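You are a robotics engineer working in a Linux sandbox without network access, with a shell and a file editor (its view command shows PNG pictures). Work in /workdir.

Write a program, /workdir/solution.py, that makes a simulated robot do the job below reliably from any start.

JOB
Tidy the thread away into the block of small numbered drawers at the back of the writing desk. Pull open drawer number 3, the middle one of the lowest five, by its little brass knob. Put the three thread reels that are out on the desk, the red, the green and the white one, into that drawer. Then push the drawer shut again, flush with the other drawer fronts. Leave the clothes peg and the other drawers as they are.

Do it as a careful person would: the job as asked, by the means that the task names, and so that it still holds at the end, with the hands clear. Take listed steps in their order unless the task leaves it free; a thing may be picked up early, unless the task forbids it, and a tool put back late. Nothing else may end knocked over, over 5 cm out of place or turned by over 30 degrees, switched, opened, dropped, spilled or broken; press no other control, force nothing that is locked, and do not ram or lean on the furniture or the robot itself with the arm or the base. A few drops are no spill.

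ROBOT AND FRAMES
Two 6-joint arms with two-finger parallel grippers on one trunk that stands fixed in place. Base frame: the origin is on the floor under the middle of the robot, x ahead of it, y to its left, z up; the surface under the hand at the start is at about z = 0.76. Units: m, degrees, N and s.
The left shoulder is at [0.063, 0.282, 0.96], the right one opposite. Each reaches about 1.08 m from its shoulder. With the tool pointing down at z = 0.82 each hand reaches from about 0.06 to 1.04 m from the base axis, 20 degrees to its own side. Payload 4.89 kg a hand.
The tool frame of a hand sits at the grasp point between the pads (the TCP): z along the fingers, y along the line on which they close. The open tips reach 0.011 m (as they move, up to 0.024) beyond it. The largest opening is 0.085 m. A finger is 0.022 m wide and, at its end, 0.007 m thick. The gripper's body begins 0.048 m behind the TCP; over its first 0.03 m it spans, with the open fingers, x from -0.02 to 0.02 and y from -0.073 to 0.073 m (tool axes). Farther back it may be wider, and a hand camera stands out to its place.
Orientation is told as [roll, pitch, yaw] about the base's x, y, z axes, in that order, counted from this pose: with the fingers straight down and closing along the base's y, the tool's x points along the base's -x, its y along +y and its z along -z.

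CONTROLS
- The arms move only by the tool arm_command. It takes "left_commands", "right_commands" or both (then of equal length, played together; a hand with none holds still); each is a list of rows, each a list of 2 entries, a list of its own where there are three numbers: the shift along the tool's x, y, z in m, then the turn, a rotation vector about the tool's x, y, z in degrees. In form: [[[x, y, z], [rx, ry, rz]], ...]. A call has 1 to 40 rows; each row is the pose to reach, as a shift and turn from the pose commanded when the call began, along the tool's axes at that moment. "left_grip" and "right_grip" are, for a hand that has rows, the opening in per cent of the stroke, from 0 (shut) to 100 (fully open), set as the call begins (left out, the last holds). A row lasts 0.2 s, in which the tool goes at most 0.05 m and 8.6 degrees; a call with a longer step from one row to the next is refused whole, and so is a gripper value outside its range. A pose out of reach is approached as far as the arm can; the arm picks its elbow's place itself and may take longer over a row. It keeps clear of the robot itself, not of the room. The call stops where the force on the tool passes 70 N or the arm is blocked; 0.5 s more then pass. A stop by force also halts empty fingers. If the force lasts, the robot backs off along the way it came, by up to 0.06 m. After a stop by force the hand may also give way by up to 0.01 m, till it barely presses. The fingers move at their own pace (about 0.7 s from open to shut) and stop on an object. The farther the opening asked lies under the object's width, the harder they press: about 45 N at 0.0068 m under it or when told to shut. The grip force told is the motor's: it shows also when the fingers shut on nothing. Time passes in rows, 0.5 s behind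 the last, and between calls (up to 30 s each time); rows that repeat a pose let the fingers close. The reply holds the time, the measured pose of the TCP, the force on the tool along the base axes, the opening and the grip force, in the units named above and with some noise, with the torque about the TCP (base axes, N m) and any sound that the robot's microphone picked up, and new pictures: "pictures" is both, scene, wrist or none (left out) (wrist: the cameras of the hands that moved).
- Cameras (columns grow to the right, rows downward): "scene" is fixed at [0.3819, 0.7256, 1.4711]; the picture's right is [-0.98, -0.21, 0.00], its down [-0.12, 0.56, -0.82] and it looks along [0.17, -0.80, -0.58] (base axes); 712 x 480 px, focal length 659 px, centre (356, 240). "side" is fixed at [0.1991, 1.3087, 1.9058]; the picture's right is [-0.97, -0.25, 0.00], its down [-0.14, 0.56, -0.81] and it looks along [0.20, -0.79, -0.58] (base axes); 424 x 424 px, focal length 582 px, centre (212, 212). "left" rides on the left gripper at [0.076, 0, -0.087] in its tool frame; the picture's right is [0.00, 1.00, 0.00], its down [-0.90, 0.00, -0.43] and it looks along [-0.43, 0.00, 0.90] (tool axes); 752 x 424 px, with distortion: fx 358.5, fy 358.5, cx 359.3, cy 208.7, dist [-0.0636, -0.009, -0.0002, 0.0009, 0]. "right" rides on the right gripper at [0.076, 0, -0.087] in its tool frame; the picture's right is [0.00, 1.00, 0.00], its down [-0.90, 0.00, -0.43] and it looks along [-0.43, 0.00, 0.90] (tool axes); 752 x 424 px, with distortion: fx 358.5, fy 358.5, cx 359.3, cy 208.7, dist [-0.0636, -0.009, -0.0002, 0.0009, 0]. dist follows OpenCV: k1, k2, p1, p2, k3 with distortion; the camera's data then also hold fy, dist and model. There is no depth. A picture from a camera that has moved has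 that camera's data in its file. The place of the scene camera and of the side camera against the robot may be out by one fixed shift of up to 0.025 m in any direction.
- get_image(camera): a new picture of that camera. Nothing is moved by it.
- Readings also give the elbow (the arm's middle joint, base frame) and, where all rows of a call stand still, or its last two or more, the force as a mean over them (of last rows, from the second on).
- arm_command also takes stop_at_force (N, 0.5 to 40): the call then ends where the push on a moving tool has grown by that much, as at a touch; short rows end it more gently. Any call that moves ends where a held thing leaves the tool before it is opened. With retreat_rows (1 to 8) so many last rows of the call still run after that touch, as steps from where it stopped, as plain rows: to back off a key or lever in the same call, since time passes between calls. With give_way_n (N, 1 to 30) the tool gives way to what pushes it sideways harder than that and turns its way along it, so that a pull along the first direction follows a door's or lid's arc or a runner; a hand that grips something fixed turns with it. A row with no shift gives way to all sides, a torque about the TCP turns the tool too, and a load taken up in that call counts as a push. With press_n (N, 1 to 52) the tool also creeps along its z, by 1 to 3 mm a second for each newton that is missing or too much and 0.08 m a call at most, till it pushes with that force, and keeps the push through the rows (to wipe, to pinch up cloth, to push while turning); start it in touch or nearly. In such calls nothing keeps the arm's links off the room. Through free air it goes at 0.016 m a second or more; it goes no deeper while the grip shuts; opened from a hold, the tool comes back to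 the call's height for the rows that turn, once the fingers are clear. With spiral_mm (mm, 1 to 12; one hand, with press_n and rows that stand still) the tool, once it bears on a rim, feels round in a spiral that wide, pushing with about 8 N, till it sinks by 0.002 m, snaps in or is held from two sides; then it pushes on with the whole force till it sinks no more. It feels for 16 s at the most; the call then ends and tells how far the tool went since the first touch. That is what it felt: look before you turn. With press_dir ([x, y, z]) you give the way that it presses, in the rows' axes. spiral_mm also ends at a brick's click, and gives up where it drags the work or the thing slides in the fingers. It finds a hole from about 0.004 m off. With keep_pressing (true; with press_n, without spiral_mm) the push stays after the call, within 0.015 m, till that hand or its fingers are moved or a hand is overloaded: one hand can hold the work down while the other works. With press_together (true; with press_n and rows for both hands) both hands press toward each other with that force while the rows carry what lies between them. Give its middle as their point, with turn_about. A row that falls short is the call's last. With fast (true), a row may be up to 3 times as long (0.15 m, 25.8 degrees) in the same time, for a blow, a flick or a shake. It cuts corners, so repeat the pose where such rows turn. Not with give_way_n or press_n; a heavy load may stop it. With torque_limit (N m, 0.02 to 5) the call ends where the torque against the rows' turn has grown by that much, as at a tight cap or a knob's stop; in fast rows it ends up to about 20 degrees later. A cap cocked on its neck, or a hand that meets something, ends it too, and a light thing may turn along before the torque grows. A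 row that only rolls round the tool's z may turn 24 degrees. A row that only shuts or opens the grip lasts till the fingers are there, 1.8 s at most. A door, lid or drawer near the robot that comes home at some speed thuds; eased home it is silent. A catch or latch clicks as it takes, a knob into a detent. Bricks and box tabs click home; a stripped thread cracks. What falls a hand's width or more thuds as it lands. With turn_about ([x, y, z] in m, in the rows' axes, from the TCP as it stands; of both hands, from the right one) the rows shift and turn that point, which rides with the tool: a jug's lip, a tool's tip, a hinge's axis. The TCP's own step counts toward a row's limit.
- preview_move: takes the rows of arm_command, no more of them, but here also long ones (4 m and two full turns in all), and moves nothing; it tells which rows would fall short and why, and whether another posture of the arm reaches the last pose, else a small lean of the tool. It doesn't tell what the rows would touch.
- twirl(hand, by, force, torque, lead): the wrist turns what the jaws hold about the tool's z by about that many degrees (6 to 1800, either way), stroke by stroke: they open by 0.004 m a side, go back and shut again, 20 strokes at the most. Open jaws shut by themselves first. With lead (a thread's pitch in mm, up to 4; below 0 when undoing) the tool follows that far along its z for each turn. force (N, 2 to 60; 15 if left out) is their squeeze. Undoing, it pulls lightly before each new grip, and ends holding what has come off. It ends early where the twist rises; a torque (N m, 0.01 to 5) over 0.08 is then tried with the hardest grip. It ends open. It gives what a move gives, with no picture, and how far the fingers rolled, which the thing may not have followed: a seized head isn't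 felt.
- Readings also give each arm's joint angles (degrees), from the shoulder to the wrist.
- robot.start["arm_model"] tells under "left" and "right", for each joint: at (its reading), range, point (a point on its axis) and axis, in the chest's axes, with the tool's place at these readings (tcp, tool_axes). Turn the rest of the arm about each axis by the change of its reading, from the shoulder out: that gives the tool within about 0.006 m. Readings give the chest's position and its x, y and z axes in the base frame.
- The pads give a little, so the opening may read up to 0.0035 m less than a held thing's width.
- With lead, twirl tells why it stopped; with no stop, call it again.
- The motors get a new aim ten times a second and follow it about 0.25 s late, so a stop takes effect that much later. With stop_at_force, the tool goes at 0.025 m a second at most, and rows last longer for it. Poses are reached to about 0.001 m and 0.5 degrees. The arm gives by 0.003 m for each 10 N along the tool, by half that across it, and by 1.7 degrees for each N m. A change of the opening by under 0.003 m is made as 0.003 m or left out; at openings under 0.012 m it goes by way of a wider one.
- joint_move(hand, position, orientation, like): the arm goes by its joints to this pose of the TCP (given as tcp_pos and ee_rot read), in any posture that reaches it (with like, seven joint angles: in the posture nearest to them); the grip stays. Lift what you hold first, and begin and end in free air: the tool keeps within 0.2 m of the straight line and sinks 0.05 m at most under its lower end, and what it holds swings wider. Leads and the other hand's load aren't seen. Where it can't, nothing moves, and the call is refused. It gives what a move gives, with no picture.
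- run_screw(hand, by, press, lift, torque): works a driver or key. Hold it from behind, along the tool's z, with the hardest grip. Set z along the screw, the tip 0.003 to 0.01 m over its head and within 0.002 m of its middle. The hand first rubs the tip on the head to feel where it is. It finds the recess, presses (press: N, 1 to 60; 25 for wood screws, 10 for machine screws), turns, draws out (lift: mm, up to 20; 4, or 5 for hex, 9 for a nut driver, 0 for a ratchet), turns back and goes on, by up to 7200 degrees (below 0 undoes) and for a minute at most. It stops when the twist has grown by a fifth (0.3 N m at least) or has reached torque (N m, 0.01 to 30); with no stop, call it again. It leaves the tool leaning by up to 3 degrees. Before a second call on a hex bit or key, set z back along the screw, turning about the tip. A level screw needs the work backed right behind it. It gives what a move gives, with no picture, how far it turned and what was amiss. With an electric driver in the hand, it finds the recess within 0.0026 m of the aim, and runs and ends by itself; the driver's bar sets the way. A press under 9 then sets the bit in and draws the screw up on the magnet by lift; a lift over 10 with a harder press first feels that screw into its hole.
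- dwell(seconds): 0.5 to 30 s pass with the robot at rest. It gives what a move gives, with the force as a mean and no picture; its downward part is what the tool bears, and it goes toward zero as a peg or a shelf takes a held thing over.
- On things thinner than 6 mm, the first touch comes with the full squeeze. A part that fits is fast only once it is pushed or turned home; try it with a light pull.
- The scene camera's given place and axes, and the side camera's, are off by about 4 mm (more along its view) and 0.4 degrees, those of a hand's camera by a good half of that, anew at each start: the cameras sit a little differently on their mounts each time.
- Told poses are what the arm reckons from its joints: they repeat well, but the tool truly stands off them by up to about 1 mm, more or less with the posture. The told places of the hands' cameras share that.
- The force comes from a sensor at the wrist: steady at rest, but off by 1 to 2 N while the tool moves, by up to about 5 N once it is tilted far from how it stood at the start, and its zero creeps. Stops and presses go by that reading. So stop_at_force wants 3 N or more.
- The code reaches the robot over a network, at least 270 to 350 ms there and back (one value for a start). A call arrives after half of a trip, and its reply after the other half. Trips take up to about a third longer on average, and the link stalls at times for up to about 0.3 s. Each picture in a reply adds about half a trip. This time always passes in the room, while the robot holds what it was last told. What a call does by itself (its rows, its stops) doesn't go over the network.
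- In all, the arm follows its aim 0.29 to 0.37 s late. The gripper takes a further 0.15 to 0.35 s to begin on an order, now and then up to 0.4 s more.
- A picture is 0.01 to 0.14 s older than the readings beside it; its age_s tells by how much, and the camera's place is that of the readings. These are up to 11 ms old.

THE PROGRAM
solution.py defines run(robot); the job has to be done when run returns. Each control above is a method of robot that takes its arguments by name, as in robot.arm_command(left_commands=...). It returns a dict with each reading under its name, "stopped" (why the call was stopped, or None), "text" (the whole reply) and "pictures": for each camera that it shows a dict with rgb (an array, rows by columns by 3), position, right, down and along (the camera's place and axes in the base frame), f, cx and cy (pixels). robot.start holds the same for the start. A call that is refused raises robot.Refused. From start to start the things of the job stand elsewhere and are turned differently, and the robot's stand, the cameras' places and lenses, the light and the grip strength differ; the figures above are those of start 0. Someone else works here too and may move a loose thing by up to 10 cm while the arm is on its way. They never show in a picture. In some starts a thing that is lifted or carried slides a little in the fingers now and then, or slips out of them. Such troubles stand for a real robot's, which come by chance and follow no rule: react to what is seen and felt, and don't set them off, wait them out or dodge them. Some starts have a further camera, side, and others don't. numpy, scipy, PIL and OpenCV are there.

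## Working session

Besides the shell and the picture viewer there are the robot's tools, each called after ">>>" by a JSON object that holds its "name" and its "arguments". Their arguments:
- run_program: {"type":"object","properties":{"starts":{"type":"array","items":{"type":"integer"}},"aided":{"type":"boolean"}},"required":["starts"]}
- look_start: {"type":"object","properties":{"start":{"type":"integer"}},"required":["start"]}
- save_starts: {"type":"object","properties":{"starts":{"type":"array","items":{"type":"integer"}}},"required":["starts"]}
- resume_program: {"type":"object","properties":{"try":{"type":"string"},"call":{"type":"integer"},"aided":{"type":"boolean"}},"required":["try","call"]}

Start 0 reads:
clock: 0.0
left_tcp_pos: [0.5671, 0.2988, 1.1573]
left_ee_rot: [0.0, 0.0, 0.0]
left_ft_force: [0.0, 0.0, 0.0]
left_torque: [0.0, 0.0, 0.0]
left_opening: 0.0853
left_finger_force: 0.0
left_joint angles: [-1.4, 1.6, 0.0, 86.3, 87.9, 90.0, -1.5]
left_elbow: [0.072, 0.413, 1.3849]
right_tcp_pos: [0.5463, -0.1243, 1.1065]
right_ee_rot: [0.0, 0.0, -0.1]
right_ft_force: [0.0, 0.0, 0.0]
right_torque: [0.0, 0.0, 0.0]
right_opening: 0.0853
right_finger_force: 0.1
right_joint angles: [17.7, 8.4, 0.0, 86.2, 94.7, 90.0, 17.7]
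right_elbow: [0.117, -0.394, 1.3801]
chest position: [-0.0001, -0.0001, 0.96]
chest axes: [[1.0, 0.0, 0.0], [0.0, 1.0, 0.0], [0.0, 0.0, 1.0]]
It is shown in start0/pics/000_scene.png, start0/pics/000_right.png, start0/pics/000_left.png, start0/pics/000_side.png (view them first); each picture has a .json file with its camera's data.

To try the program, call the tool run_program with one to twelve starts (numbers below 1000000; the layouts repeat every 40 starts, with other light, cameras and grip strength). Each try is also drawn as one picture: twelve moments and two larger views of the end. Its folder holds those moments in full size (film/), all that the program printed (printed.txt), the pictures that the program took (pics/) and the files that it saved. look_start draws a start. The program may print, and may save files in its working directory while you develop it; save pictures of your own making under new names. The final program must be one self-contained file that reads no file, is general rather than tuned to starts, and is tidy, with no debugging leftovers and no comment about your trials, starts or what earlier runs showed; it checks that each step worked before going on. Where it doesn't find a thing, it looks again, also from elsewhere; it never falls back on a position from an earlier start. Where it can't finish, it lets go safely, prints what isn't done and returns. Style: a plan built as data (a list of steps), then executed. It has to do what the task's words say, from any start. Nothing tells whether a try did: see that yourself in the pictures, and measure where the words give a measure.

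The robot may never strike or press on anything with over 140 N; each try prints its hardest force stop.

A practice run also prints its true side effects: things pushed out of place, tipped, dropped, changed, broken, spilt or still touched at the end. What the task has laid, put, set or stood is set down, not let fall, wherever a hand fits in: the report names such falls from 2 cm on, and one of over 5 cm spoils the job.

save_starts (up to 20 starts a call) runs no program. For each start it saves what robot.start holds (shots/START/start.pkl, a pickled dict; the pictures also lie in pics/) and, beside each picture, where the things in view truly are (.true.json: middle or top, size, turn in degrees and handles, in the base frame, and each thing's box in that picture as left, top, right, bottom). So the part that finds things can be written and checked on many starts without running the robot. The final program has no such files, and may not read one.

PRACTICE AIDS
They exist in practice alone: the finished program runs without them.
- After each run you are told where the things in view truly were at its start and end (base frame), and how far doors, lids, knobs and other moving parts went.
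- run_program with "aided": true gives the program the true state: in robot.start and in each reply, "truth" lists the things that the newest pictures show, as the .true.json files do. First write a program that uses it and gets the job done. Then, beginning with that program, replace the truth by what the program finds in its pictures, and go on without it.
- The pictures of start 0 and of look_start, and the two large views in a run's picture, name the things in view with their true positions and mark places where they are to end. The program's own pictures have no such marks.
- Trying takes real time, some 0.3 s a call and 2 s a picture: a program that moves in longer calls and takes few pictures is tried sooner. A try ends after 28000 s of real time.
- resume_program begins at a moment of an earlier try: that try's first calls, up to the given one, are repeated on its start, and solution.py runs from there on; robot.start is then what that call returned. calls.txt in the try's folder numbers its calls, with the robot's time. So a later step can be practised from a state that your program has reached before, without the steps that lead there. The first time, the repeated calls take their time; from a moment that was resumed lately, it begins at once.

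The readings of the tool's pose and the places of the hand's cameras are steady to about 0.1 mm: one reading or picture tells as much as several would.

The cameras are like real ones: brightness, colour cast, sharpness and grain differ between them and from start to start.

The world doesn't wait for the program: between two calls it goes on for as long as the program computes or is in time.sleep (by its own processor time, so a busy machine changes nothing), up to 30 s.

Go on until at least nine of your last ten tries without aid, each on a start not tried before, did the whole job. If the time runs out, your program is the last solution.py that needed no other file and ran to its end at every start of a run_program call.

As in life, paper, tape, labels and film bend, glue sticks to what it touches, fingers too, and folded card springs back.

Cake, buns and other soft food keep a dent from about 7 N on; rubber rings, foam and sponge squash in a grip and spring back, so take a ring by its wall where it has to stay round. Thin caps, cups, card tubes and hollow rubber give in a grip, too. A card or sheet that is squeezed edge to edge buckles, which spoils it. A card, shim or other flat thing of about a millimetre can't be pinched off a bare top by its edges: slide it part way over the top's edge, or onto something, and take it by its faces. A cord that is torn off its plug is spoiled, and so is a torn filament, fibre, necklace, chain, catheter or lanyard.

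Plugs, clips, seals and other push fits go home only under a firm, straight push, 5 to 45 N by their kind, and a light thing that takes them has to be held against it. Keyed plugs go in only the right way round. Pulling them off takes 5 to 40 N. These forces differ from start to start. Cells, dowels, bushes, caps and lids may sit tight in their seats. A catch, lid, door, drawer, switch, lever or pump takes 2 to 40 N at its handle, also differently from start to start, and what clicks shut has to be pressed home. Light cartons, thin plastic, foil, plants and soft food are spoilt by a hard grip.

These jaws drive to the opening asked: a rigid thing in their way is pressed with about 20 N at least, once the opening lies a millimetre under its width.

```bash
cd /workdir; ls -laR . | head -50; cat start0/pics/*.json; nproc; python3 -c "import cv2,numpy,scipy;print(cv2.__version__,numpy.__version__,scipy.__version__)"
```

```text
.:
total 16
drwxr-xr-x  4 agent agent 4096 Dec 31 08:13 .
drwxr-xr-x 22 root  root  4096 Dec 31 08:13 ..
drwxr-xr-x  2 agent agent 4096 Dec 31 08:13 pics
drwxr-xr-x  3 agent agent 4096 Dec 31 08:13 start0

./pics:
total 8
drwxr-xr-x 2 agent agent 4096 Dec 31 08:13 .
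drwxr-xr-x 4 agent agent 4096 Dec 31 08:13 ..

./start0:
total 12
drwxr-xr-x 3 agent agent 4096 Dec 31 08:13 .
drwxr-xr-x 4 agent agent 4096 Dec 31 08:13 ..
drwxr-xr-x 2 agent agent 4096 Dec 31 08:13 pics

./start0/pics:
total 1920
drwxr-xr-x 2 agent agent   4096 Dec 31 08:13 .
drwxr-xr-x 3 agent agent   4096 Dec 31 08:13 ..
-rw-r--r-- 1 agent agent    274 Jan  1  1970 000_left.json
-rw-r--r-- 1 agent agent 510586 Jan  1  1970 000_left.png
-rw-r--r-- 1 agent agent    274 Jan  1  1970 000_right.json
-rw-r--r-- 1 agent agent 502883 Jan  1  1970 000_right.png
-rw-r--r-- 1 agent agent    196 Jan  1  1970 000_scene.json
-rw-r--r-- 1 agent agent 585152 Jan  1  1970 000_scene.png
-rw-r--r-- 1 agent agent    197 Jan  1  1970 000_side.json
-rw-r--r-- 1 agent agent 336869 Jan  1  1970 000_side.png
{"position": [0.4915, 0.2989, 1.2434], "right": [0.0015, 1.0, 0.0001], "down": [0.9028, -0.0014, 0.4301], "along": [0.4301, -0.0005, -0.9028], "f": 358.5, "cx": 359.3, "cy": 208.7, "fy": 358.5, "dist": [-0.0636, -0.009, -0.0002, 0.0009, 0], "model": "radial", "age_s": 0.08}{"position": [0.47, -0.1246, 1.1937], "right": [0.0024, 1.0, 0.0004], "down": [0.9028, -0.0024, 0.4301], "along": [0.4301, -0.0007, -0.9028], "f": 358.5, "cx": 359.3, "cy": 208.7, "fy": 358.5, "dist": [-0.0636, -0.009, -0.0002, 0.0009, 0], "model": "radial", "age_s": 0.079}{"position": [0.3819, 0.7256, 1.4711], "right": [-0.9769, -0.2138, 0.0], "down": [-0.1236, 0.5646, -0.816], "along": [0.1745, -0.7972, -0.578], "f": 659.4, "cx": 356.0, "cy": 240.0, "age_s": 0.11}{"position": [0.1991, 1.3087, 1.9058], "right": [-0.9689, -0.2475, 0.0], "down": [-0.1443, 0.565, -0.8123], "along": [0.201, -0.7871, -0.5832], "f": 582.5, "cx": 212.0, "cy": 212.0, "age_s": 0.086}2
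4.12.0 2.3.5 1.16.1
```

View /workdir/start0/pics/000_scene.png

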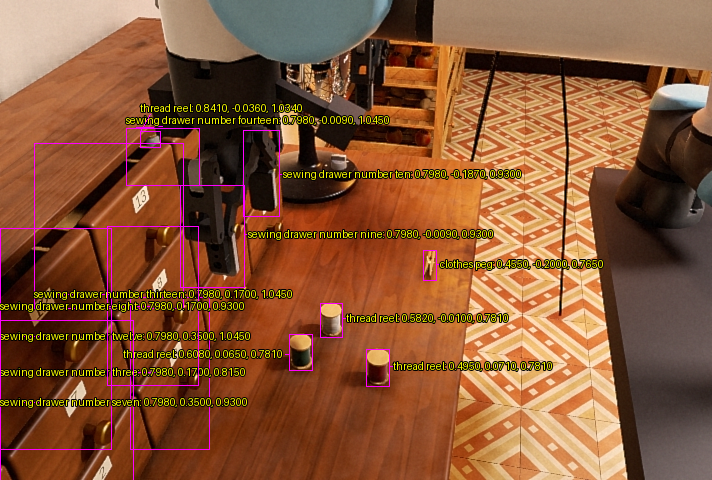

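View /workdir/start0/pics/000_right.png

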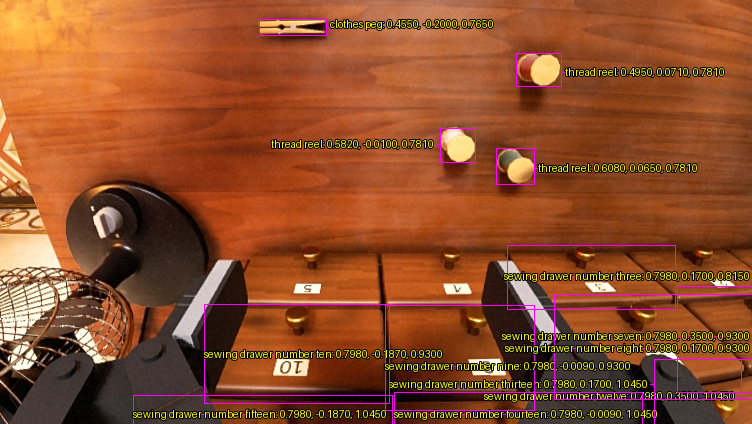

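View /workdir/start0/pics/000_left.png

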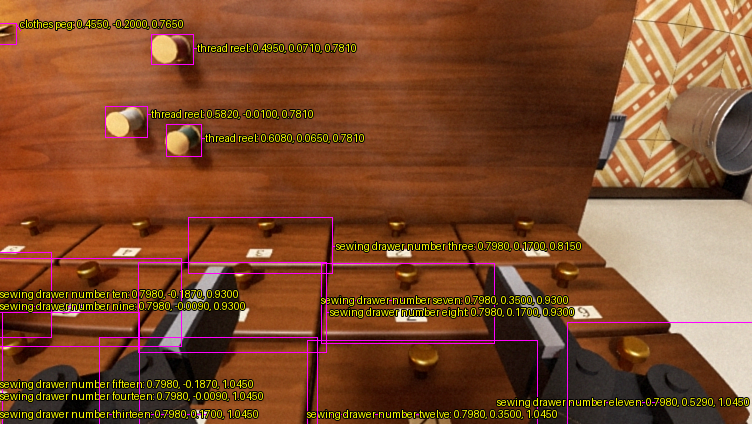

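View /workdir/start0/pics/000_side.png

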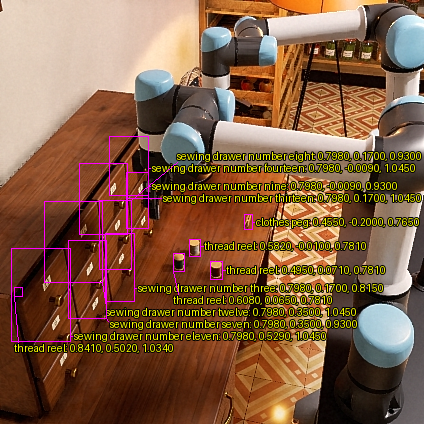

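>>> {"name": "save_starts", "arguments": {"starts": [0,1,2,3,4,5,6,7,8,9,10,11,12,13,14,15,16,17,18,19]}}

```text
shots/0: start.pkl, pics/000_scene.true.json, pics/000_right.true.json, pics/000_left.true.json, pics/000_side.true.json
shots/1: start.pkl, pics/000_scene.true.json, pics/000_right.true.json, pics/000_left.true.json, pics/000_side.true.json
shots/2: start.pkl, pics/000_scene.true.json, pics/000_right.true.json, pics/000_left.true.json, pics/000_side.true.json
shots/3: start.pkl, pics/000_scene.true.json, pics/000_right.true.json, pics/000_left.true.json, pics/000_side.true.json
shots/4: start.pkl, pics/000_scene.true.json, pics/000_right.true.json, pics/000_left.true.json, pics/000_side.true.json
shots/5: start.pkl, pics/000_scene.true.json, pics/000_right.true.json, pics/000_left.true.json, pics/000_side.true.json
shots/6: start.pkl, pics/000_scene.true.json, pics/000_right.true.json, pics/000_left.true.json, pics/000_side.true.json
shots/7: start.pkl, pics/000_scene.true.json, pics/000_right.true.json, pics/000_left.true.json, pics/000_side.true.json
shots/8: start.pkl, pics/000_scene.true.json, pics/000_right.true.json, pics/000_left.true.json, pics/000_side.true.json
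shots/9: start.pkl, pics/000_scene.true.json, pics/000_right.true.json, pics/000_left.true.json, pics/000_side.true.json
shots/10: start.pkl, pics/000_scene.true.json, pics/000_right.true.json, pics/000_left.true.json, pics/000_side.true.json
shots/11: start.pkl, pics/000_scene.true.json, pics/000_right.true.json, pics/000_left.true.json, pics/000_side.true.json
shots/12: start.pkl, pics/000_scene.true.json, pics/000_right.true.json, pics/000_left.true.json, pics/000_side.true.json
shots/13: start.pkl, pics/000_scene.true.json, pics/000_right.true.json, pics/000_left.true.json, pics/000_side.true.json
shots/14: start.pkl, pics/000_scene.true.json, pics/000_right.true.json, pics/000_left.true.json, pics/000_side.true.json
shots/15: start.pkl, pics/000_scene.true.json, pics/000_right.true.json, pics/000_left.true.json, pics/000_side.true.json
shots/16: start.pkl, pics/000_scene.true.json, pics/000_right.true.json, pics/000_left.true.json, pics/000_side.true.json
shots/17: start.pkl, pics/000_scene.true.json, pics/000_right.true.json, pics/000_left.true.json, pics/000_side.true.json
shots/18: start.pkl, pics/000_scene.true.json, pics/000_right.true.json, pics/000_left.true.json, pics/000_side.true.json
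shots/19: start.pkl, pics/000_scene.true.json, pics/000_right.true.json, pics/000_left.true.json, pics/000_side.true.json
```

```bash
cd /workdir; ls -R shots/0; cat shots/0/pics/000_left.true.json; echo; python3 -c "
import pickle
d=pickle.load(open('shots/0/start.pkl','rb'))
for k,v in d.items():
    if k=='pictures':
        for c,p in v.items(): print(c,{a:(b if a!='rgb' else b.shape) for a,b in p.items()})
    else: print(repr(k),v)
"
```

```text
shots/0:
pics
start.pkl

shots/0/pics:
000_left.json
000_left.png
000_left.true.json
000_right.json
000_right.png
000_right.true.json
000_scene.json
000_scene.png
000_scene.true.json
000_side.json
000_side.png
000_side.true.json
{"time_s": 0.0, "things": [{"name": "sewing drawer number three", "centre": [0.798, 0.17, 0.815], "handles": [[0.718, 0.17, 0.81]], "moves": "slides", "axis": [-1.0, 0.0, 0.0], "now": 0.0, "shut_open": [0.0, 0.133], "box": [188, 217, 332, 273]}, {"name": "thread reel", "centre": [0.495, 0.071, 0.781], "size": [0.032, 0.032, 0.042], "yaw": -70.0, "tilt": 0, "foot_top_z": [0.76, 0.802], "box": [151, 34, 193, 64]}, {"name": "thread reel", "centre": [0.608, 0.065, 0.781], "size": [0.032, 0.032, 0.042], "yaw": -59.0, "tilt": 0, "foot_top_z": [0.76, 0.802], "box": [166, 124, 201, 156]}, {"name": "thread reel", "centre": [0.582, -0.01, 0.781], "size": [0.032, 0.032, 0.042], "yaw": -99.0, "tilt": 0, "foot_top_z": [0.76, 0.802], "box": [105, 106, 147, 137]}, {"name": "sewing drawer number twelve", "centre": [0.798, 0.35, 1.045], "handles": [[0.718, 0.35, 1.04]], "moves": "slides", "axis": [-1.0, 0.0, 0.0], "now": 0.0, "shut_open": [0.0, 0.133], "box": [307, 340, 537, 487]}, {"name": "sewing drawer number fifteen", "centre": [0.798, -0.187, 1.045], "handles": [[0.718, -0.187, 1.04]], "moves": "slides", "axis":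 [-1.0, 0.0, 0.0], "now": 0.0, "shut_open": [0.0, 0.133], "box": [-74, 312, 2, 451]}, {"name": "sewing drawer number fourteen", "centre": [0.798, -0.009, 1.045], "handles": [[0.718, -0.009, 1.04]], "moves": "slides", "axis": [-1.0, 0.0, 0.0], "now": 0.0, "shut_open": [0.0, 0.133], "box": [-74, 312, 139, 481]}, {"name": "sewing drawer number thirteen", "centre": [0.798, 0.17, 1.045], "handles": [[0.718, 0.17, 1.04]], "moves": "slides", "axis": [-1.0, 0.0, 0.0], "now": 0.0, "shut_open": [0.0, 0.133], "box": [99, 337, 317, 490]}, {"name": "sewing drawer number ten", "centre": [0.798, -0.187, 0.93], "handles": [[0.718, -0.187, 0.925]], "moves": "slides", "axis": [-1.0, 0.0, 0.0], "now": 0.0, "shut_open": [0.0, 0.133], "box": [-81, 252, 51, 337]}, {"name": "thread reel", "centre": [0.841, -0.036, 1.034], "size": [0.032, 0.032, 0.042], "yaw": -91.0, "tilt": 0, "foot_top_z": [1.013, 1.055]}, {"name": "sewing drawer number seven", "centre": [0.798, 0.35, 0.93], "handles": [[0.718, 0.35, 0.925]], "moves": "slides", "axis": [-1.0, 0.0, 0.0], "now": 0.0, "shut_open": [0.0, 0.133], "box": [321, 263, 494, 343]}, {"name": "sewing drawer number nine", "centre": [0.798, -0.009, 0.93], "handles": [[0.718, -0.009, 0.925]], "moves": "slides", "axis": [-1.0, 0.0, 0.0], "now": 0.0, "shut_open": [0.0, 0.133], "box": [-13, 258, 181, 346]}, {"name": "sewing drawer number eleven", "centre": [0.798, 0.529, 1.045], "handles": [[0.718, 0.529, 1.04]], "moves": "slides", "axis": [-1.0, 0.0, 0.0], "now": 0.0, "shut_open": [0.0, 0.133], "box": [567, 322, 768, 481]}, {"name": "sewing drawer number eight", "centre": [0.798, 0.17, 0.93], "handles": [[0.718, 0.17, 0.925]], "moves": "slides", "axis": [-1.0, 0.0, 0.0], "now": 0.0, "shut_open": [0.0, 0.133], "box": [138, 262, 326, 352]}, {"name": "thread reel",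 "centre": [0.841, 0.502, 1.034], "size": [0.032, 0.032, 0.042], "yaw": -90.0, "tilt": 0, "foot_top_z": [1.013, 1.055]}, {"name": "clothes peg", "centre": [0.455, -0.2, 0.765], "size": [0.072, 0.012, 0.01], "yaw": -90.0, "tilt": 0, "foot_top_z": [0.76, 0.77], "box": [-29, 23, 16, 44]}]}
'stopped' None
'text' clock: 0.0
left_tcp_pos: [0.5671, 0.2988, 1.1573]
left_ee_rot: [0.0, 0.0, 0.0]
left_ft_force: [0.0, 0.0, 0.0]
left_torque: [0.0, 0.0, 0.0]
left_opening: 0.0853
left_finger_force: 0.0
left_joint angles: [-1.4, 1.6, 0.0, 86.3, 87.9, 90.0, -1.5]
left_elbow: [0.072, 0.413, 1.3849]
right_tcp_pos: [0.5463, -0.1243, 1.1065]
right_ee_rot: [0.0, 0.0, -0.1]
right_ft_force: [0.0, 0.0, 0.0]
right_torque: [0.0, 0.0, 0.0]
right_opening: 0.0853
right_finger_force: 0.1
right_joint angles: [17.7, 8.4, 0.0, 86.2, 94.7, 90.0, 17.7]
right_elbow: [0.117, -0.394, 1.3801]
chest position: [-0.0001, -0.0001, 0.96]
chest axes: [[1.0, 0.0, 0.0], [0.0, 1.0, 0.0], [0.0, 0.0, 1.0]]
'clock' 0.0
'left_tcp_pos' [0.5671, 0.2988, 1.1573]
'left_ee_rot' [0.0, 0.0, 0.0]
'left_ft_force' [0.0, 0.0, 0.0]
'left_torque' [0.0, 0.0, 0.0]
'left_opening' 0.0853
'left_finger_force' 0.0
'left_joint angles' [-1.4, 1.6, 0.0, 86.3, 87.9, 90.0, -1.5]
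'left_elbow' [0.072, 0.413, 1.3849]
'right_tcp_pos' [0.5463, -0.1243, 1.1065]
'right_ee_rot' [0.0, 0.0, -0.1]
'right_ft_force' [0.0, 0.0, 0.0]
'right_torque' [0.0, 0.0, 0.0]
'right_opening' 0.0853
'right_finger_force' 0.1
'right_joint angles' [17.7, 8.4, 0.0, 86.2, 94.7, 90.0, 17.7]
'right_elbow' [0.117, -0.394, 1.3801]
'chest position' [-0.0001, -0.0001, 0.96]
'chest axes' [[1.0, 0.0, 0.0], [0.0, 1.0, 0.0], [0.0, 0.0, 1.0]]
scene {'position': array([0.3819, 0.7256, 1.4711]), 'right': array([-0.9769, -0.2138,  0.    ]), 'down': array([-0.1236,  0.5646, -0.816 ]), 'along': array([ 0.1745, -0.7972, -0.578 ]), 'f': 659.4, 'cx': 356.0, 'cy': 240.0, 'age_s': 0.11, 'rgb': (480, 712, 3)}
right {'position': array([ 0.47  , -0.1246,  1.1937]), 'right': array([2.4e-03, 1.0e+00, 4.0e-04]), 'down': array([ 0.9028, -0.0024,  0.4301]), 'along': array([ 4.301e-01, -7.000e-04, -9.028e-01]), 'f': 358.5, 'cx': 359.3, 'cy': 208.7, 'fy': 358.5, 'dist': array([-0.0636, -0.009 , -0.0002,  0.0009,  0.    ]), 'model': 'radial', 'age_s': 0.079, 'rgb': (424, 752, 3)}
left {'position': array([0.4915, 0.2989, 1.2434]), 'right': array([1.5e-03, 1.0e+00, 1.0e-04]), 'down': array([ 0.9028, -0.0014,  0.4301]), 'along': array([ 4.301e-01, -5.000e-04, -9.028e-01]), 'f': 358.5, 'cx': 359.3, 'cy': 208.7, 'fy': 358.5, 'dist': array([-0.0636, -0.009 , -0.0002,  0.0009,  0.    ]), 'model': 'radial', 'age_s': 0.08, 'rgb': (424, 752, 3)}
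side {'position': array([0.1991, 1.3087, 1.9058]), 'right': array([-0.9689, -0.2475,  0.    ]), 'down': array([-0.1443,  0.565 , -0.8123]), 'along': array([ 0.201 , -0.7871, -0.5832]), 'f': 582.5, 'cx': 212.0, 'cy': 212.0, 'age_s': 0.086, 'rgb': (424, 424, 3)}
'arm_model' {'left': {'at': [-1.44, 1.61, 0.0, 86.28, 87.89, 89.99, -1.45], 'range': [[-170.0, 170.0], [-95.0, 112.0], [0.0, 0.0], [2.0, 164.0], [-66.0, 273.0], [-170.0, 170.0], [-175.0, 175.0]], 'point': [[0.06, 0.42, 0.0], [0.0635, 0.282, 0.0], [0.0635, 0.282, 0.0], [0.0721, 0.4133, 0.4248], [0.4637, 0.4232, 0.4392], [0.4669, 0.2962, 0.4392], [0.5669, 0.2987, 0.3392]], 'axis': [[0.0, 0.0, -1.0], [-0.0252, 0.9997, 0.0], [0.0, 0.0, 0.0], [-0.0252, 0.9997, 0.0], [0.0252, -0.9997, 0.0], [0.9997, 0.0252, -0.0001], [0.0001, 0.0002, 1.0]], 'slides': [False, False, False, False, False, False, False], 'tcp': [0.5669, 0.2987, 0.1972], 'tool_axes': [[-1.0, 0.0002, 0.0001], [0.0002, 1.0, -0.0002], [-0.0001, -0.0002, -1.0]]}, 'right': {'at': [17.69, 8.45, 0.0, 86.23, 94.68, 90.01, 17.74], 'range': [[-170.0, 170.0], [-95.0, 112.0], [0.0, 0.0], [2.0, 164.0], [-66.0, 273.0], [-170.0, 170.0], [-175.0, 175.0]], 'point': [[0.06, -0.42, 0.0], [0.0181, -0.2885, 0.0], [0.0181, -0.2885, 0.0], [0.1174, -0.3944, 0.4204], [0.4896, -0.2756, 0.3884], [0.451, -0.1546, 0.3884], [0.5463, -0.1243, 0.2884]], 'axis': [[0.0, 0.0, 1.0], [-0.3039, 0.9527, 0.0], [0.0, 0.0, 0.0], [-0.3039, 0.9527, 0.0], [0.3039, -0.9527, 0.0], [-0.9527, -0.3039, -0.0001], [0.0001, -0.0001, -1.0]], 'slides': [False, False, False, False, False, False, False], 'tcp': [0.5463, -0.1243, 0.1464], 'tool_axes': [[-1.0, 0.0009, -0.0001], [0.0009, 1.0, -0.0001], [0.0001, -0.0001, -1.0]]}}
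```

>>> {"name": "save_starts", "arguments": {"starts": [20,21,22,23,24,25,26,27,28,29,30,31,32,33,34,35,36,37,38,39]}}

```text
shots/20: start.pkl, pics/000_scene.true.json, pics/000_right.true.json, pics/000_left.true.json, pics/000_side.true.json
shots/21: start.pkl, pics/000_scene.true.json, pics/000_right.true.json, pics/000_left.true.json, pics/000_side.true.json
shots/22: start.pkl, pics/000_scene.true.json, pics/000_right.true.json, pics/000_left.true.json, pics/000_side.true.json
shots/23: start.pkl, pics/000_scene.true.json, pics/000_right.true.json, pics/000_left.true.json, pics/000_side.true.json
shots/24: start.pkl, pics/000_scene.true.json, pics/000_right.true.json, pics/000_left.true.json, pics/000_side.true.json
shots/25: start.pkl, pics/000_scene.true.json, pics/000_right.true.json, pics/000_left.true.json, pics/000_side.true.json
shots/26: start.pkl, pics/000_scene.true.json, pics/000_right.true.json, pics/000_left.true.json, pics/000_side.true.json
shots/27: start.pkl, pics/000_scene.true.json, pics/000_right.true.json, pics/000_left.true.json, pics/000_side.true.json
shots/28: start.pkl, pics/000_scene.true.json, pics/000_right.true.json, pics/000_left.true.json, pics/000_side.true.json
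shots/29: start.pkl, pics/000_scene.true.json, pics/000_right.true.json, pics/000_left.true.json, pics/000_side.true.json
shots/30: start.pkl, pics/000_scene.true.json, pics/000_right.true.json, pics/000_left.true.json, pics/000_side.true.json
shots/31: start.pkl, pics/000_scene.true.json, pics/000_right.true.json, pics/000_left.true.json, pics/000_side.true.json
shots/32: start.pkl, pics/000_scene.true.json, pics/000_right.true.json, pics/000_left.true.json, pics/000_side.true.json
shots/33: start.pkl, pics/000_scene.true.json, pics/000_right.true.json, pics/000_left.true.json, pics/000_side.true.json
shots/34: start.pkl, pics/000_scene.true.json, pics/000_right.true.json, pics/000_left.true.json, pics/000_side.true.json
shots/35: start.pkl, pics/000_scene.true.json, pics/000_right.true.json, pics/000_left.true.json, pics/000_side.true.json
shots/36: start.pkl, pics/000_scene.true.json, pics/000_right.true.json, pics/000_left.true.json, pics/000_side.true.json
shots/37: start.pkl, pics/000_scene.true.json, pics/000_right.true.json, pics/000_left.true.json, pics/000_side.true.json
shots/38: start.pkl, pics/000_scene.true.json, pics/000_right.true.json, pics/000_left.true.json, pics/000_side.true.json
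shots/39: start.pkl, pics/000_scene.true.json, pics/000_right.true.json, pics/000_left.true.json, pics/000_side.true.json
```

```bash
cd /workdir; mkdir -p dev; cat > dev/common.py <<'E'
import pickle, json, glob, numpy as np
def load(s):
    d=pickle.load(open(f'/workdir/shots/{s}/start.pkl','rb'))
    th={}
    for f in glob.glob(f'/workdir/shots/{s}/pics/*.true.json'):
        for t in json.load(open(f))['things']:
            th[(t['name'],tuple(t.get('centre',t.get('top',[0]))))]=t
    return d,list(th.values())
E
python3 - <<'E'
import sys; sys.path.insert(0,'dev')
from common import *
names=set()
for s in range(40):
    d,th=load(s)
    names|={t['name'] for t in th}
    print(s,list(d['pictures']),'L',d['left_tcp_pos'],d['left_ee_rot'],'R',d['right_tcp_pos'],d['right_ee_rot'],d['chest position'])
    for t in th:
        if t['name'].endswith('three'): print('    D3',t['handles'],t['axis'],t['now'],t['shut_open'])
    print('    ',[ (t['centre'],t['tilt']) for t in th if t['name']=='thread reel' and t['centre'][2]<0.9],[ (t['centre'],t['yaw']) for t in th if t['name']=='clothes peg'], {tuple(t['size']) for t in th if t['name']=='thread reel'})
    print('    open:',[(t['name'],t['now']) for t in th if t.get('now',0)!=0])
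print(names)
E
```

```text
0 ['scene', 'right', 'left', 'side'] L [0.5671, 0.2988, 1.1573] [0.0, 0.0, 0.0] R [0.5463, -0.1243, 1.1065] [0.0, 0.0, -0.1] [-0.0001, -0.0001, 0.96]
    D3 [[0.718, 0.17, 0.81]] [-1.0, 0.0, 0.0] 0.0 [0.0, 0.133]
     [([0.495, 0.071, 0.781], 0), ([0.608, 0.065, 0.781], 0), ([0.582, -0.01, 0.781], 0)] [([0.455, -0.2, 0.765], -90.0)] {(0.032, 0.032, 0.042)}
    open: []
1 ['scene', 'right', 'left', 'side'] L [0.5934, 0.3409, 1.1491] [-0.1, -0.1, 0.0] R [0.5285, -0.1844, 1.1568] [0.1, 0.2, -0.1] [-0.0, 0.0, 0.96]
    D3 [[0.718, 0.17, 0.81]] [-1.0, 0.0, 0.0] 0.0 [0.0, 0.133]
     [([0.431, 0.136, 0.781], 0), ([0.586, 0.183, 0.781], 0), ([0.487, -0.305, 0.781], 0)] [] {(0.032, 0.032, 0.042)}
    open: []
2 ['scene', 'right', 'left', 'side'] L [0.514, 0.223, 1.1602] [0.0, 0.0, 0.0] R [0.5825, -0.2287, 1.1386] [0.0, 0.1, 0.0] [-0.0, 0.0001, 0.96]
    D3 [[0.768, 0.17, 0.81]] [-1.0, 0.0, 0.0] 0.0 [0.0, 0.133]
     [([0.632, -0.068, 0.781], 0), ([0.721, -0.102, 0.781], 0), ([0.647, -0.171, 0.781], 0)] [([0.708, -0.2, 0.765], -90.0)] {(0.032, 0.032, 0.042)}
    open: []
3 ['scene', 'right', 'left', 'side'] L [0.5236, 0.1989, 1.1616] [0.1, 0.1, -0.1] R [0.4875, -0.277, 1.1755] [0.0, 0.0, 0.0] [-0.0001, -0.0001, 0.9601]
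    D3 [[0.668, 0.071, 0.81]] [-1.0, 0.0, 0.0] 0.0 [0.0, 0.133]
     [([0.603, -0.174, 0.781], 0), ([0.548, 0.104, 0.781], 0), ([0.592, -0.325, 0.781], 0)] [([0.531, -0.3, 0.765], -90.0)] {(0.032, 0.032, 0.042)}
    open: []
4 ['scene', 'right', 'left', 'side'] L [0.5805, 0.3016, 1.113] [0.0, 0.0, 0.0] R [0.5245, -0.1977, 1.1636] [0.0, 0.0, 0.0] [-0.0001, -0.0001, 0.96]
    D3 [[0.818, 0.17, 0.81]] [-1.0, 0.0, 0.0] 0.0 [0.0, 0.133]
     [([0.521, -0.075, 0.781], 0), ([0.611, -0.16, 0.781], 0), ([0.603, -0.296, 0.781], 0)] [([0.569, -0.2, 0.765], -90.0)] {(0.032, 0.032, 0.042)}
    open: []
5 ['scene', 'right', 'left', 'side'] L [0.4649, 0.0953, 1.1829] [0.0, 0.0, 0.0] R [0.572, -0.2843, 1.1421] [0.0, 0.0, 0.0] [0.0, -0.0001, 0.96]
    D3 [[0.768, 0.02, 0.81]] [-1.0, 0.0, 0.0] 0.0 [0.0, 0.133]
     [([0.617, -0.158, 0.781], 0), ([0.546, -0.162, 0.781], 0), ([0.644, -0.397, 0.781], 0)] [([0.55, -0.41, 0.765], -90.0)] {(0.032, 0.032, 0.042)}
    open: []
6 ['scene', 'right', 'left', 'side'] L [0.5213, 0.3113, 1.1295] [0.0, 0.0, 0.0] R [0.5288, -0.1857, 1.1537] [0.1, 0.0, 0.0] [-0.0001, -0.0, 0.9601]
    D3 [[0.868, 0.17, 0.81]] [-1.0, 0.0, 0.0] 0.0 [0.0, 0.133]
     [([0.697, -0.012, 0.781], 0), ([0.82, -0.051, 0.781], 0), ([0.571, 0.071, 0.781], 0)] [([0.703, -0.2, 0.765], -90.0)] {(0.032, 0.032, 0.042)}
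    open: []
7 ['scene', 'right', 'left', 'side'] L [0.4624, 0.1082, 1.1879] [0.0, 0.0, 0.0] R [0.6023, -0.4114, 1.1015] [0.0, 0.0, 0.0] [-0.0001, -0.0001, 0.9599]
    D3 [[0.768, 0.02, 0.81]] [-1.0, 0.0, 0.0] 0.0 [0.0, 0.133]
     [([0.698, -0.072, 0.781], 0), ([0.64, -0.3, 0.781], 0), ([0.712, -0.202, 0.781], 0)] [([0.682, -0.35, 0.765], -90.0)] {(0.032, 0.032, 0.042)}
    open: []
8 ['scene', 'right', 'left', 'side'] L [0.5364, 0.1625, 1.1097] [0.0, 0.0, 0.0] R [0.632, -0.4502, 1.1085] [0.1, -0.1, -0.1] [0.0001, -0.0, 0.9601]
    D3 [[0.718, 0.02, 0.81]] [-1.0, 0.0, 0.0] 0.0 [0.0, 0.133]
     [([0.454, -0.166, 0.781], 0), ([0.672, -0.179, 0.781], 0), ([0.53, -0.284, 0.781], 0)] [] {(0.032, 0.032, 0.042)}
    open: []
9 ['scene', 'right', 'left', 'side'] L [0.607, 0.259, 1.0957] [-0.1, 0.0, 0.0] R [0.4938, -0.2643, 1.1025] [0.1, 0.1, -0.1] [-0.0002, -0.0, 0.96]
    D3 [[0.818, 0.07, 0.81]] [-1.0, 0.0, 0.0] 0.0 [0.0, 0.133]
     [([0.534, -0.07, 0.781], 0), ([0.55, -0.127, 0.781], 0), ([0.63, -0.397, 0.781], 0)] [([0.562, -0.3, 0.765], -90.0)] {(0.032, 0.032, 0.042)}
    open: []
10 ['scene', 'right', 'left', 'side'] L [0.5153, 0.3182, 1.1756] [0.0, 0.0, 0.1] R [0.4589, -0.1204, 1.1753] [0.0, -0.1, 0.0] [0.0, 0.0, 0.9602]
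    D3 [[0.718, 0.22, 0.81]] [-1.0, 0.0, 0.0] 0.0 [0.0, 0.133]
     [([0.622, 0.144, 0.781], 0), ([0.598, -0.054, 0.781], 0), ([0.573, -0.175, 0.781], 0)] [([0.5, -0.241, 0.765], -90.0)] {(0.032, 0.032, 0.042)}
    open: []
11 ['scene', 'right', 'left', 'side'] L [0.5465, 0.1246, 1.1523] [0.0, 0.0, 0.0] R [0.5033, -0.2464, 1.1124] [0.0, -0.1, 0.0] [0.0, 0.0001, 0.9601]
    D3 [[0.818, 0.02, 0.81]] [-1.0, 0.0, 0.0] 0.0 [0.0, 0.133]
     [([0.571, 0.035, 0.781], 0), ([0.749, -0.267, 0.781], 0), ([0.656, -0.243, 0.781], 0)] [([0.707, -0.35, 0.765], -90.0)] {(0.032, 0.032, 0.042)}
    open: []
12 ['scene', 'right', 'left', 'side'] L [0.537, 0.3861, 1.1181] [0.0, 0.0, 0.1] R [0.4686, -0.0743, 1.181] [0.0, 0.0, 0.0] [0.0, 0.0001, 0.9598]
    D3 [[0.868, 0.17, 0.81]] [-1.0, 0.0, 0.0] 0.0 [0.0, 0.133]
     [([0.777, 0.171, 0.781], 0), ([0.706, 0.073, 0.781], 0), ([0.56, -0.082, 0.781], 0)] [] {(0.032, 0.032, 0.042)}
    open: []
13 ['scene', 'right', 'left', 'side'] L [0.5314, 0.1786, 1.1614] [0.0, 0.0, 0.0] R [0.4617, -0.3181, 1.1902] [0.0, 0.1, -0.1] [-0.0, -0.0001, 0.9602]
    D3 [[0.768, 0.02, 0.81]] [-1.0, 0.0, 0.0] 0.0 [0.0, 0.133]
     [([0.725, -0.14, 0.781], 0), ([0.643, -0.354, 0.781], 0), ([0.462, -0.245, 0.781], 0)] [] {(0.032, 0.032, 0.042)}
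    open: []
14 ['scene', 'right', 'left', 'side'] L [0.4889, 0.2736, 1.1803] [0.0, 0.2, 0.1] R [0.4694, -0.0682, 1.1464] [0.0, 0.0, 0.0] [-0.0, 0.0001, 0.9598]
    D3 [[0.818, 0.17, 0.81]] [-1.0, 0.0, 0.0] 0.0 [0.0, 0.133]
     [([0.72, 0.096, 0.781], 0), ([0.577, 0.134, 0.781], 0), ([0.532, 0.005, 0.781], 0)] [] {(0.032, 0.032, 0.042)}
    open: []
15 ['scene', 'right', 'left', 'side'] L [0.6329, 0.2939, 1.124] [0.0, 0.0, 0.0] R [0.6055, -0.2094, 1.0967] [0.0, 0.0, 0.0] [-0.0002, 0.0001, 0.9599]
    D3 [[0.768, 0.07, 0.81]] [-1.0, 0.0, 0.0] 0.0 [0.0, 0.133]
     [([0.621, -0.04, 0.781], 0), ([0.49, -0.055, 0.781], 0), ([0.505, -0.165, 0.781], 0)] [([0.55, -0.264, 0.765], -90.0)] {(0.032, 0.032, 0.042)}
    open: []
16 ['scene', 'right', 'left', 'side'] L [0.623, 0.2871, 1.143] [-0.1, -0.2, 0.0] R [0.6272, -0.2233, 1.0964] [0.0, 0.0, 0.0] [-0.0001, -0.0, 0.96]
    D3 [[0.668, 0.12, 0.81]] [-1.0, 0.0, 0.0] 0.0 [0.0, 0.133]
     [([0.561, 0.073, 0.781], 0), ([0.399, -0.119, 0.781], 0), ([0.364, -0.175, 0.781], 0)] [] {(0.032, 0.032, 0.042)}
    open: []
17 ['scene', 'right', 'left', 'side'] L [0.5619, 0.3069, 1.1132] [0.0, 0.0, 0.0] R [0.5129, -0.2261, 1.134] [0.0, 0.0, 0.0] [0.0, 0.0, 0.96]
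    D3 [[0.668, 0.12, 0.81]] [-1.0, 0.0, 0.0] 0.0 [0.0, 0.133]
     [([0.509, 0.065, 0.781], 0), ([0.574, 0.04, 0.781], 0), ([0.545, -0.356, 0.781], 0)] [] {(0.032, 0.032, 0.042)}
    open: []
18 ['scene', 'right', 'left', 'side'] L [0.5181, 0.2136, 1.1165] [0.0, 0.0, -0.1] R [0.5869, -0.2099, 1.1201] [0.0, 0.0, 0.0] [-0.0001, 0.0001, 0.96]
    D3 [[0.768, 0.12, 0.81]] [-1.0, 0.0, 0.0] 0.0 [0.0, 0.133]
     [([0.574, 0.037, 0.781], 0), ([0.653, 0.124, 0.781], 0), ([0.645, -0.156, 0.781], 0)] [([0.514, -0.25, 0.765], -90.0)] {(0.032, 0.032, 0.042)}
    open: []
19 ['scene', 'right', 'left', 'side'] L [0.4923, 0.2681, 1.1623] [0.0, 0.0, 0.0] R [0.4658, -0.0883, 1.1646] [0.0, 0.0, 0.0] [-0.0002, -0.0, 0.9601]
    D3 [[0.818, 0.22, 0.81]] [-1.0, 0.0, 0.0] 0.0 [0.0, 0.133]
     [([0.604, 0.126, 0.781], 0), ([0.731, 0.042, 0.781], 0), ([0.557, -0.067, 0.781], 0)] [] {(0.032, 0.032, 0.042)}
    open: []
20 ['scene', 'right', 'left', 'side'] L [0.4919, 0.2677, 1.1768] [0.0, 0.0, -0.1] R [0.5289, -0.1872, 1.1067] [0.1, -0.1, -0.1] [-0.0001, -0.0, 0.9601]
    D3 [[0.768, 0.12, 0.81]] [-1.0, 0.0, 0.0] 0.0 [0.0, 0.133]
     [([0.564, -0.121, 0.781], 0), ([0.598, 0.129, 0.781], 0), ([0.717, -0.083, 0.781], 0)] [([0.694, -0.25, 0.765], -90.0)] {(0.032, 0.032, 0.042)}
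    open: []
21 ['scene', 'right', 'left', 'side'] L [0.4986, 0.2559, 1.1336] [0.0, -0.1, 0.0] R [0.5396, -0.1502, 1.1252] [0.0, 0.0, 0.0] [-0.0001, 0.0, 0.9602]
    D3 [[0.768, 0.17, 0.81]] [-1.0, 0.0, 0.0] 0.0 [0.0, 0.133]
     [([0.467, 0.063, 0.781], 0), ([0.724, -0.067, 0.781], 0), ([0.542, -0.077, 0.781], 0)] [([0.681, -0.2, 0.765], -90.0)] {(0.032, 0.032, 0.042)}
    open: []
22 ['scene', 'right', 'left', 'side'] L [0.5215, 0.3579, 1.0995] [0.0, 0.0, 0.0] R [0.543, -0.1389, 1.1381] [0.0, 0.1, 0.0] [-0.0002, 0.0002, 0.9599]
    D3 [[0.768, 0.22, 0.81]] [-1.0, 0.0, 0.0] 0.0 [0.0, 0.133]
     [([0.629, 0.175, 0.781], 0), ([0.586, 0.009, 0.781], 0), ([0.611, -0.194, 0.781], 0)] [([0.55, -0.218, 0.765], -90.0)] {(0.032, 0.032, 0.042)}
    open: []
23 ['scene', 'right', 'left', 'side'] L [0.5169, 0.3241, 1.1109] [0.0, 0.1, 0.0] R [0.529, -0.1854, 1.1827] [-0.2, -0.1, 0.1] [-0.0001, 0.0001, 0.9599]
    D3 [[0.668, 0.17, 0.81]] [-1.0, 0.0, 0.0] 0.0 [0.0, 0.133]
     [([0.388, 0.096, 0.781], 0), ([0.563, -0.051, 0.781], 0), ([0.402, -0.069, 0.781], 0)] [] {(0.032, 0.032, 0.042)}
    open: []
24 ['scene', 'right', 'left', 'side'] L [0.5151, 0.2202, 1.1383] [0.0, 0.0, 0.0] R [0.5214, -0.2068, 1.1881] [0.0, 0.0, 0.0] [-0.0002, -0.0001, 0.9601]
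    D3 [[0.768, 0.17, 0.81]] [-1.0, 0.0, 0.0] 0.0 [0.0, 0.133]
     [([0.736, -0.043, 0.781], 0), ([0.665, -0.018, 0.781], 0), ([0.537, -0.186, 0.781], 0)] [([0.622, -0.2, 0.765], -90.0)] {(0.032, 0.032, 0.042)}
    open: []
25 ['scene', 'right', 'left', 'side'] L [0.5836, 0.2728, 1.1404] [0.0, 0.0, 0.0] R [0.5306, -0.1792, 1.1853] [0.0, -0.1, 0.0] [0.0, -0.0001, 0.9599]
    D3 [[0.768, 0.071, 0.81]] [-1.0, 0.0, 0.0] 0.0 [0.0, 0.133]
     [([0.554, 0.034, 0.781], 0), ([0.549, -0.174, 0.781], 0), ([0.647, -0.127, 0.781], 0)] [] {(0.032, 0.032, 0.042)}
    open: []
26 ['scene', 'right', 'left', 'side'] L [0.5536, 0.0869, 1.0894] [0.0, 0.0, 0.0] R [0.4735, -0.3577, 1.1738] [0.0, 0.0, 0.0] [0.0001, 0.0001, 0.9602]
    D3 [[0.668, 0.02, 0.81]] [-1.0, 0.0, 0.0] 0.0 [0.0, 0.133]
     [([0.502, 0.005, 0.781], 0), ([0.518, -0.306, 0.781], 0), ([0.405, -0.295, 0.781], 0)] [] {(0.032, 0.032, 0.042)}
    open: []
27 ['scene', 'right', 'left', 'side'] L [0.5266, 0.1922, 1.0887] [0.0, 0.1, 0.0] R [0.4658, -0.3118, 1.1811] [0.0, 0.0, 0.0] [-0.0, 0.0002, 0.96]
    D3 [[0.718, 0.071, 0.81]] [-1.0, 0.0, 0.0] 0.0 [0.0, 0.133]
     [([0.51, -0.039, 0.781], 0), ([0.539, -0.293, 0.781], 0), ([0.554, -0.233, 0.781], 0)] [] {(0.032, 0.032, 0.042)}
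    open: []
28 ['scene', 'right', 'left', 'side'] L [0.4924, 0.2674, 1.1309] [0.0, 0.0, 0.0] R [0.5299, -0.1831, 1.1048] [-0.1, -0.1, -0.1] [-0.0, 0.0, 0.96]
    D3 [[0.868, 0.12, 0.81]] [-1.0, 0.0, 0.0] 0.0 [0.0, 0.133]
     [([0.727, -0.015, 0.781], 0), ([0.732, -0.073, 0.781], 0), ([0.582, -0.118, 0.781], 0)] [([0.65, -0.285, 0.765], -90.0)] {(0.032, 0.032, 0.042)}
    open: []
29 ['scene', 'right', 'left', 'side'] L [0.4976, 0.2582, 1.1521] [-0.1, 0.0, -0.1] R [0.5017, -0.2502, 1.1504] [0.0, 0.0, 0.0] [0.0001, 0.0001, 0.96]
    D3 [[0.668, 0.07, 0.81]] [-1.0, 0.0, 0.0] 0.0 [0.0, 0.133]
     [([0.422, 0.034, 0.781], 0), ([0.486, 0.033, 0.781], 0), ([0.625, -0.152, 0.781], 0)] [([0.593, -0.3, 0.765], -90.0)] {(0.032, 0.032, 0.042)}
    open: []
30 ['scene', 'right', 'left', 'side'] L [0.502, 0.3195, 1.1025] [0.0, 0.0, 0.0] R [0.5401, -0.1502, 1.1459] [0.0, 0.0, 0.0] [-0.0001, -0.0001, 0.96]
    D3 [[0.768, 0.17, 0.81]] [-1.0, 0.0, 0.0] 0.0 [0.0, 0.133]
     [([0.706, 0.101, 0.781], 0), ([0.591, 0.154, 0.781], 0), ([0.606, -0.078, 0.781], 0)] [] {(0.032, 0.032, 0.042)}
    open: []
31 ['scene', 'right', 'left', 'side'] L [0.5401, 0.15, 1.1516] [0.0, 0.0, 0.0] R [0.4977, -0.2578, 1.1474] [0.0, 0.0, 0.0] [-0.0, -0.0, 0.9598]
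    D3 [[0.868, 0.02, 0.81]] [-1.0, 0.0, 0.0] 0.0 [0.0, 0.133]
     [([0.772, 0.024, 0.781], 0), ([0.638, -0.361, 0.781], 0), ([0.574, -0.217, 0.781], 0)] [([0.695, -0.35, 0.765], -90.0)] {(0.032, 0.032, 0.042)}
    open: []
32 ['scene', 'right', 'left', 'side'] L [0.4552, 0.133, 1.1825] [0.0, 0.0, 0.0] R [0.481, -0.288, 1.1803] [0.0, 0.0, 0.0] [-0.0003, -0.0, 0.96]
    D3 [[0.818, 0.02, 0.81]] [-1.0, 0.0, 0.0] 0.0 [0.0, 0.133]
     [([0.586, 0.043, 0.781], 0), ([0.603, -0.267, 0.781], 0), ([0.74, -0.169, 0.781], 0)] [] {(0.032, 0.032, 0.042)}
    open: []
33 ['scene', 'right', 'left', 'side'] L [0.6359, 0.3301, 1.1138] [0.0, 0.0, 0.0] R [0.5375, -0.1595, 1.1462] [0.0, -0.1, 0.0] [0.0, 0.0, 0.96]
    D3 [[0.768, 0.12, 0.81]] [-1.0, 0.0, 0.0] 0.0 [0.0, 0.133]
     [([0.558, 0.03, 0.781], 0), ([0.662, -0.109, 0.781], 0), ([0.643, 0.042, 0.781], 0)] [] {(0.032, 0.032, 0.042)}
    open: []
34 ['scene', 'right', 'left', 'side'] L [0.5236, 0.2009, 1.1734] [0.0, 0.0, 0.0] R [0.4944, -0.2625, 1.0947] [0.0, 0.1, 0.2] [0.0001, -0.0, 0.9599]
    D3 [[0.668, 0.17, 0.81]] [-1.0, 0.0, 0.0] 0.0 [0.0, 0.133]
     [([0.557, -0.093, 0.781], 0), ([0.607, -0.169, 0.781], 0), ([0.487, -0.252, 0.781], 0)] [([0.45, -0.29, 0.765], -90.0)] {(0.032, 0.032, 0.042)}
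    open: []
35 ['scene', 'right', 'left', 'side'] L [0.5202, 0.209, 1.1628] [-0.1, 0.0, -0.1] R [0.515, -0.2209, 1.1377] [0.0, 0.1, -0.1] [0.0, -0.0, 0.96]
    D3 [[0.668, 0.07, 0.81]] [-1.0, 0.0, 0.0] 0.0 [0.0, 0.133]
     [([0.563, 0.011, 0.781], 0), ([0.474, -0.121, 0.781], 0), ([0.364, -0.19, 0.781], 0)] [] {(0.032, 0.032, 0.042)}
    open: []
36 ['scene', 'right', 'left', 'side'] L [0.5711, 0.3546, 1.1337] [0.0, 0.1, 0.0] R [0.462, -0.1069, 1.1787] [0.0, 0.0, 0.0] [0.0, 0.0, 0.9601]
    D3 [[0.818, 0.22, 0.81]] [-1.0, 0.0, 0.0] 0.0 [0.0, 0.133]
     [([0.573, 0.027, 0.781], 0), ([0.6, -0.076, 0.781], 0), ([0.594, -0.145, 0.781], 0)] [] {(0.032, 0.032, 0.042)}
    open: []
37 ['scene', 'right', 'left', 'side'] L [0.5418, 0.1451, 1.1435] [0.0, -0.1, 0.0] R [0.5392, -0.2586, 1.1069] [0.0, 0.0, 0.0] [0.0001, -0.0001, 0.96]
    D3 [[0.718, 0.07, 0.81]] [-1.0, 0.0, 0.0] 0.0 [0.0, 0.133]
     [([0.482, -0.112, 0.781], 0), ([0.555, -0.139, 0.781], 0), ([0.477, -0.174, 0.781], 0)] [] {(0.032, 0.032, 0.042)}
    open: []
38 ['scene', 'right', 'left', 'side'] L [0.5823, 0.3289, 1.1626] [0.0, 0.0, 0.0] R [0.5444, -0.2619, 1.173] [0.0, -0.1, 0.0] [0.0001, 0.0001, 0.96]
    D3 [[0.868, 0.12, 0.81]] [-1.0, 0.0, 0.0] 0.0 [0.0, 0.133]
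     [([0.581, -0.072, 0.781], 0), ([0.694, 0.003, 0.781], 0), ([0.603, -0.215, 0.781], 0)] [([0.699, -0.25, 0.765], -90.0)] {(0.032, 0.032, 0.042)}
    open: []
39 ['scene', 'right', 'left', 'side'] L [0.5237, 0.2004, 1.103] [0.0, 0.0, 0.0] R [0.5767, -0.3158, 1.1571] [0.0, 0.0, 0.0] [0.0001, 0.0002, 0.9599]
    D3 [[0.818, 0.02, 0.81]] [-1.0, 0.0, 0.0] 0.0 [0.0, 0.133]
     [([0.568, -0.077, 0.781], 0), ([0.617, -0.149, 0.781], 0), ([0.632, -0.4, 0.781], 0)] [] {(0.032, 0.032, 0.042)}
    open: []
{'sewing drawer number three', 'desk fan vanes', 'thread reel', 'desk fan speed dial', 'sewing drawer number twelve', 'sewing drawer number six', 'desk fan', 'sewing drawer number eight', 'sewing drawer number eleven', 'sewing drawer number thirteen', 'clothes peg', 'coat button', 'sewing drawer number fourteen', 'sewing drawer number ten', 'sewing drawer number seven', 'sewing drawer number nine', 'sewing drawer number fifteen', 'sewing drawer number two', 'sewing drawer number five'}
```

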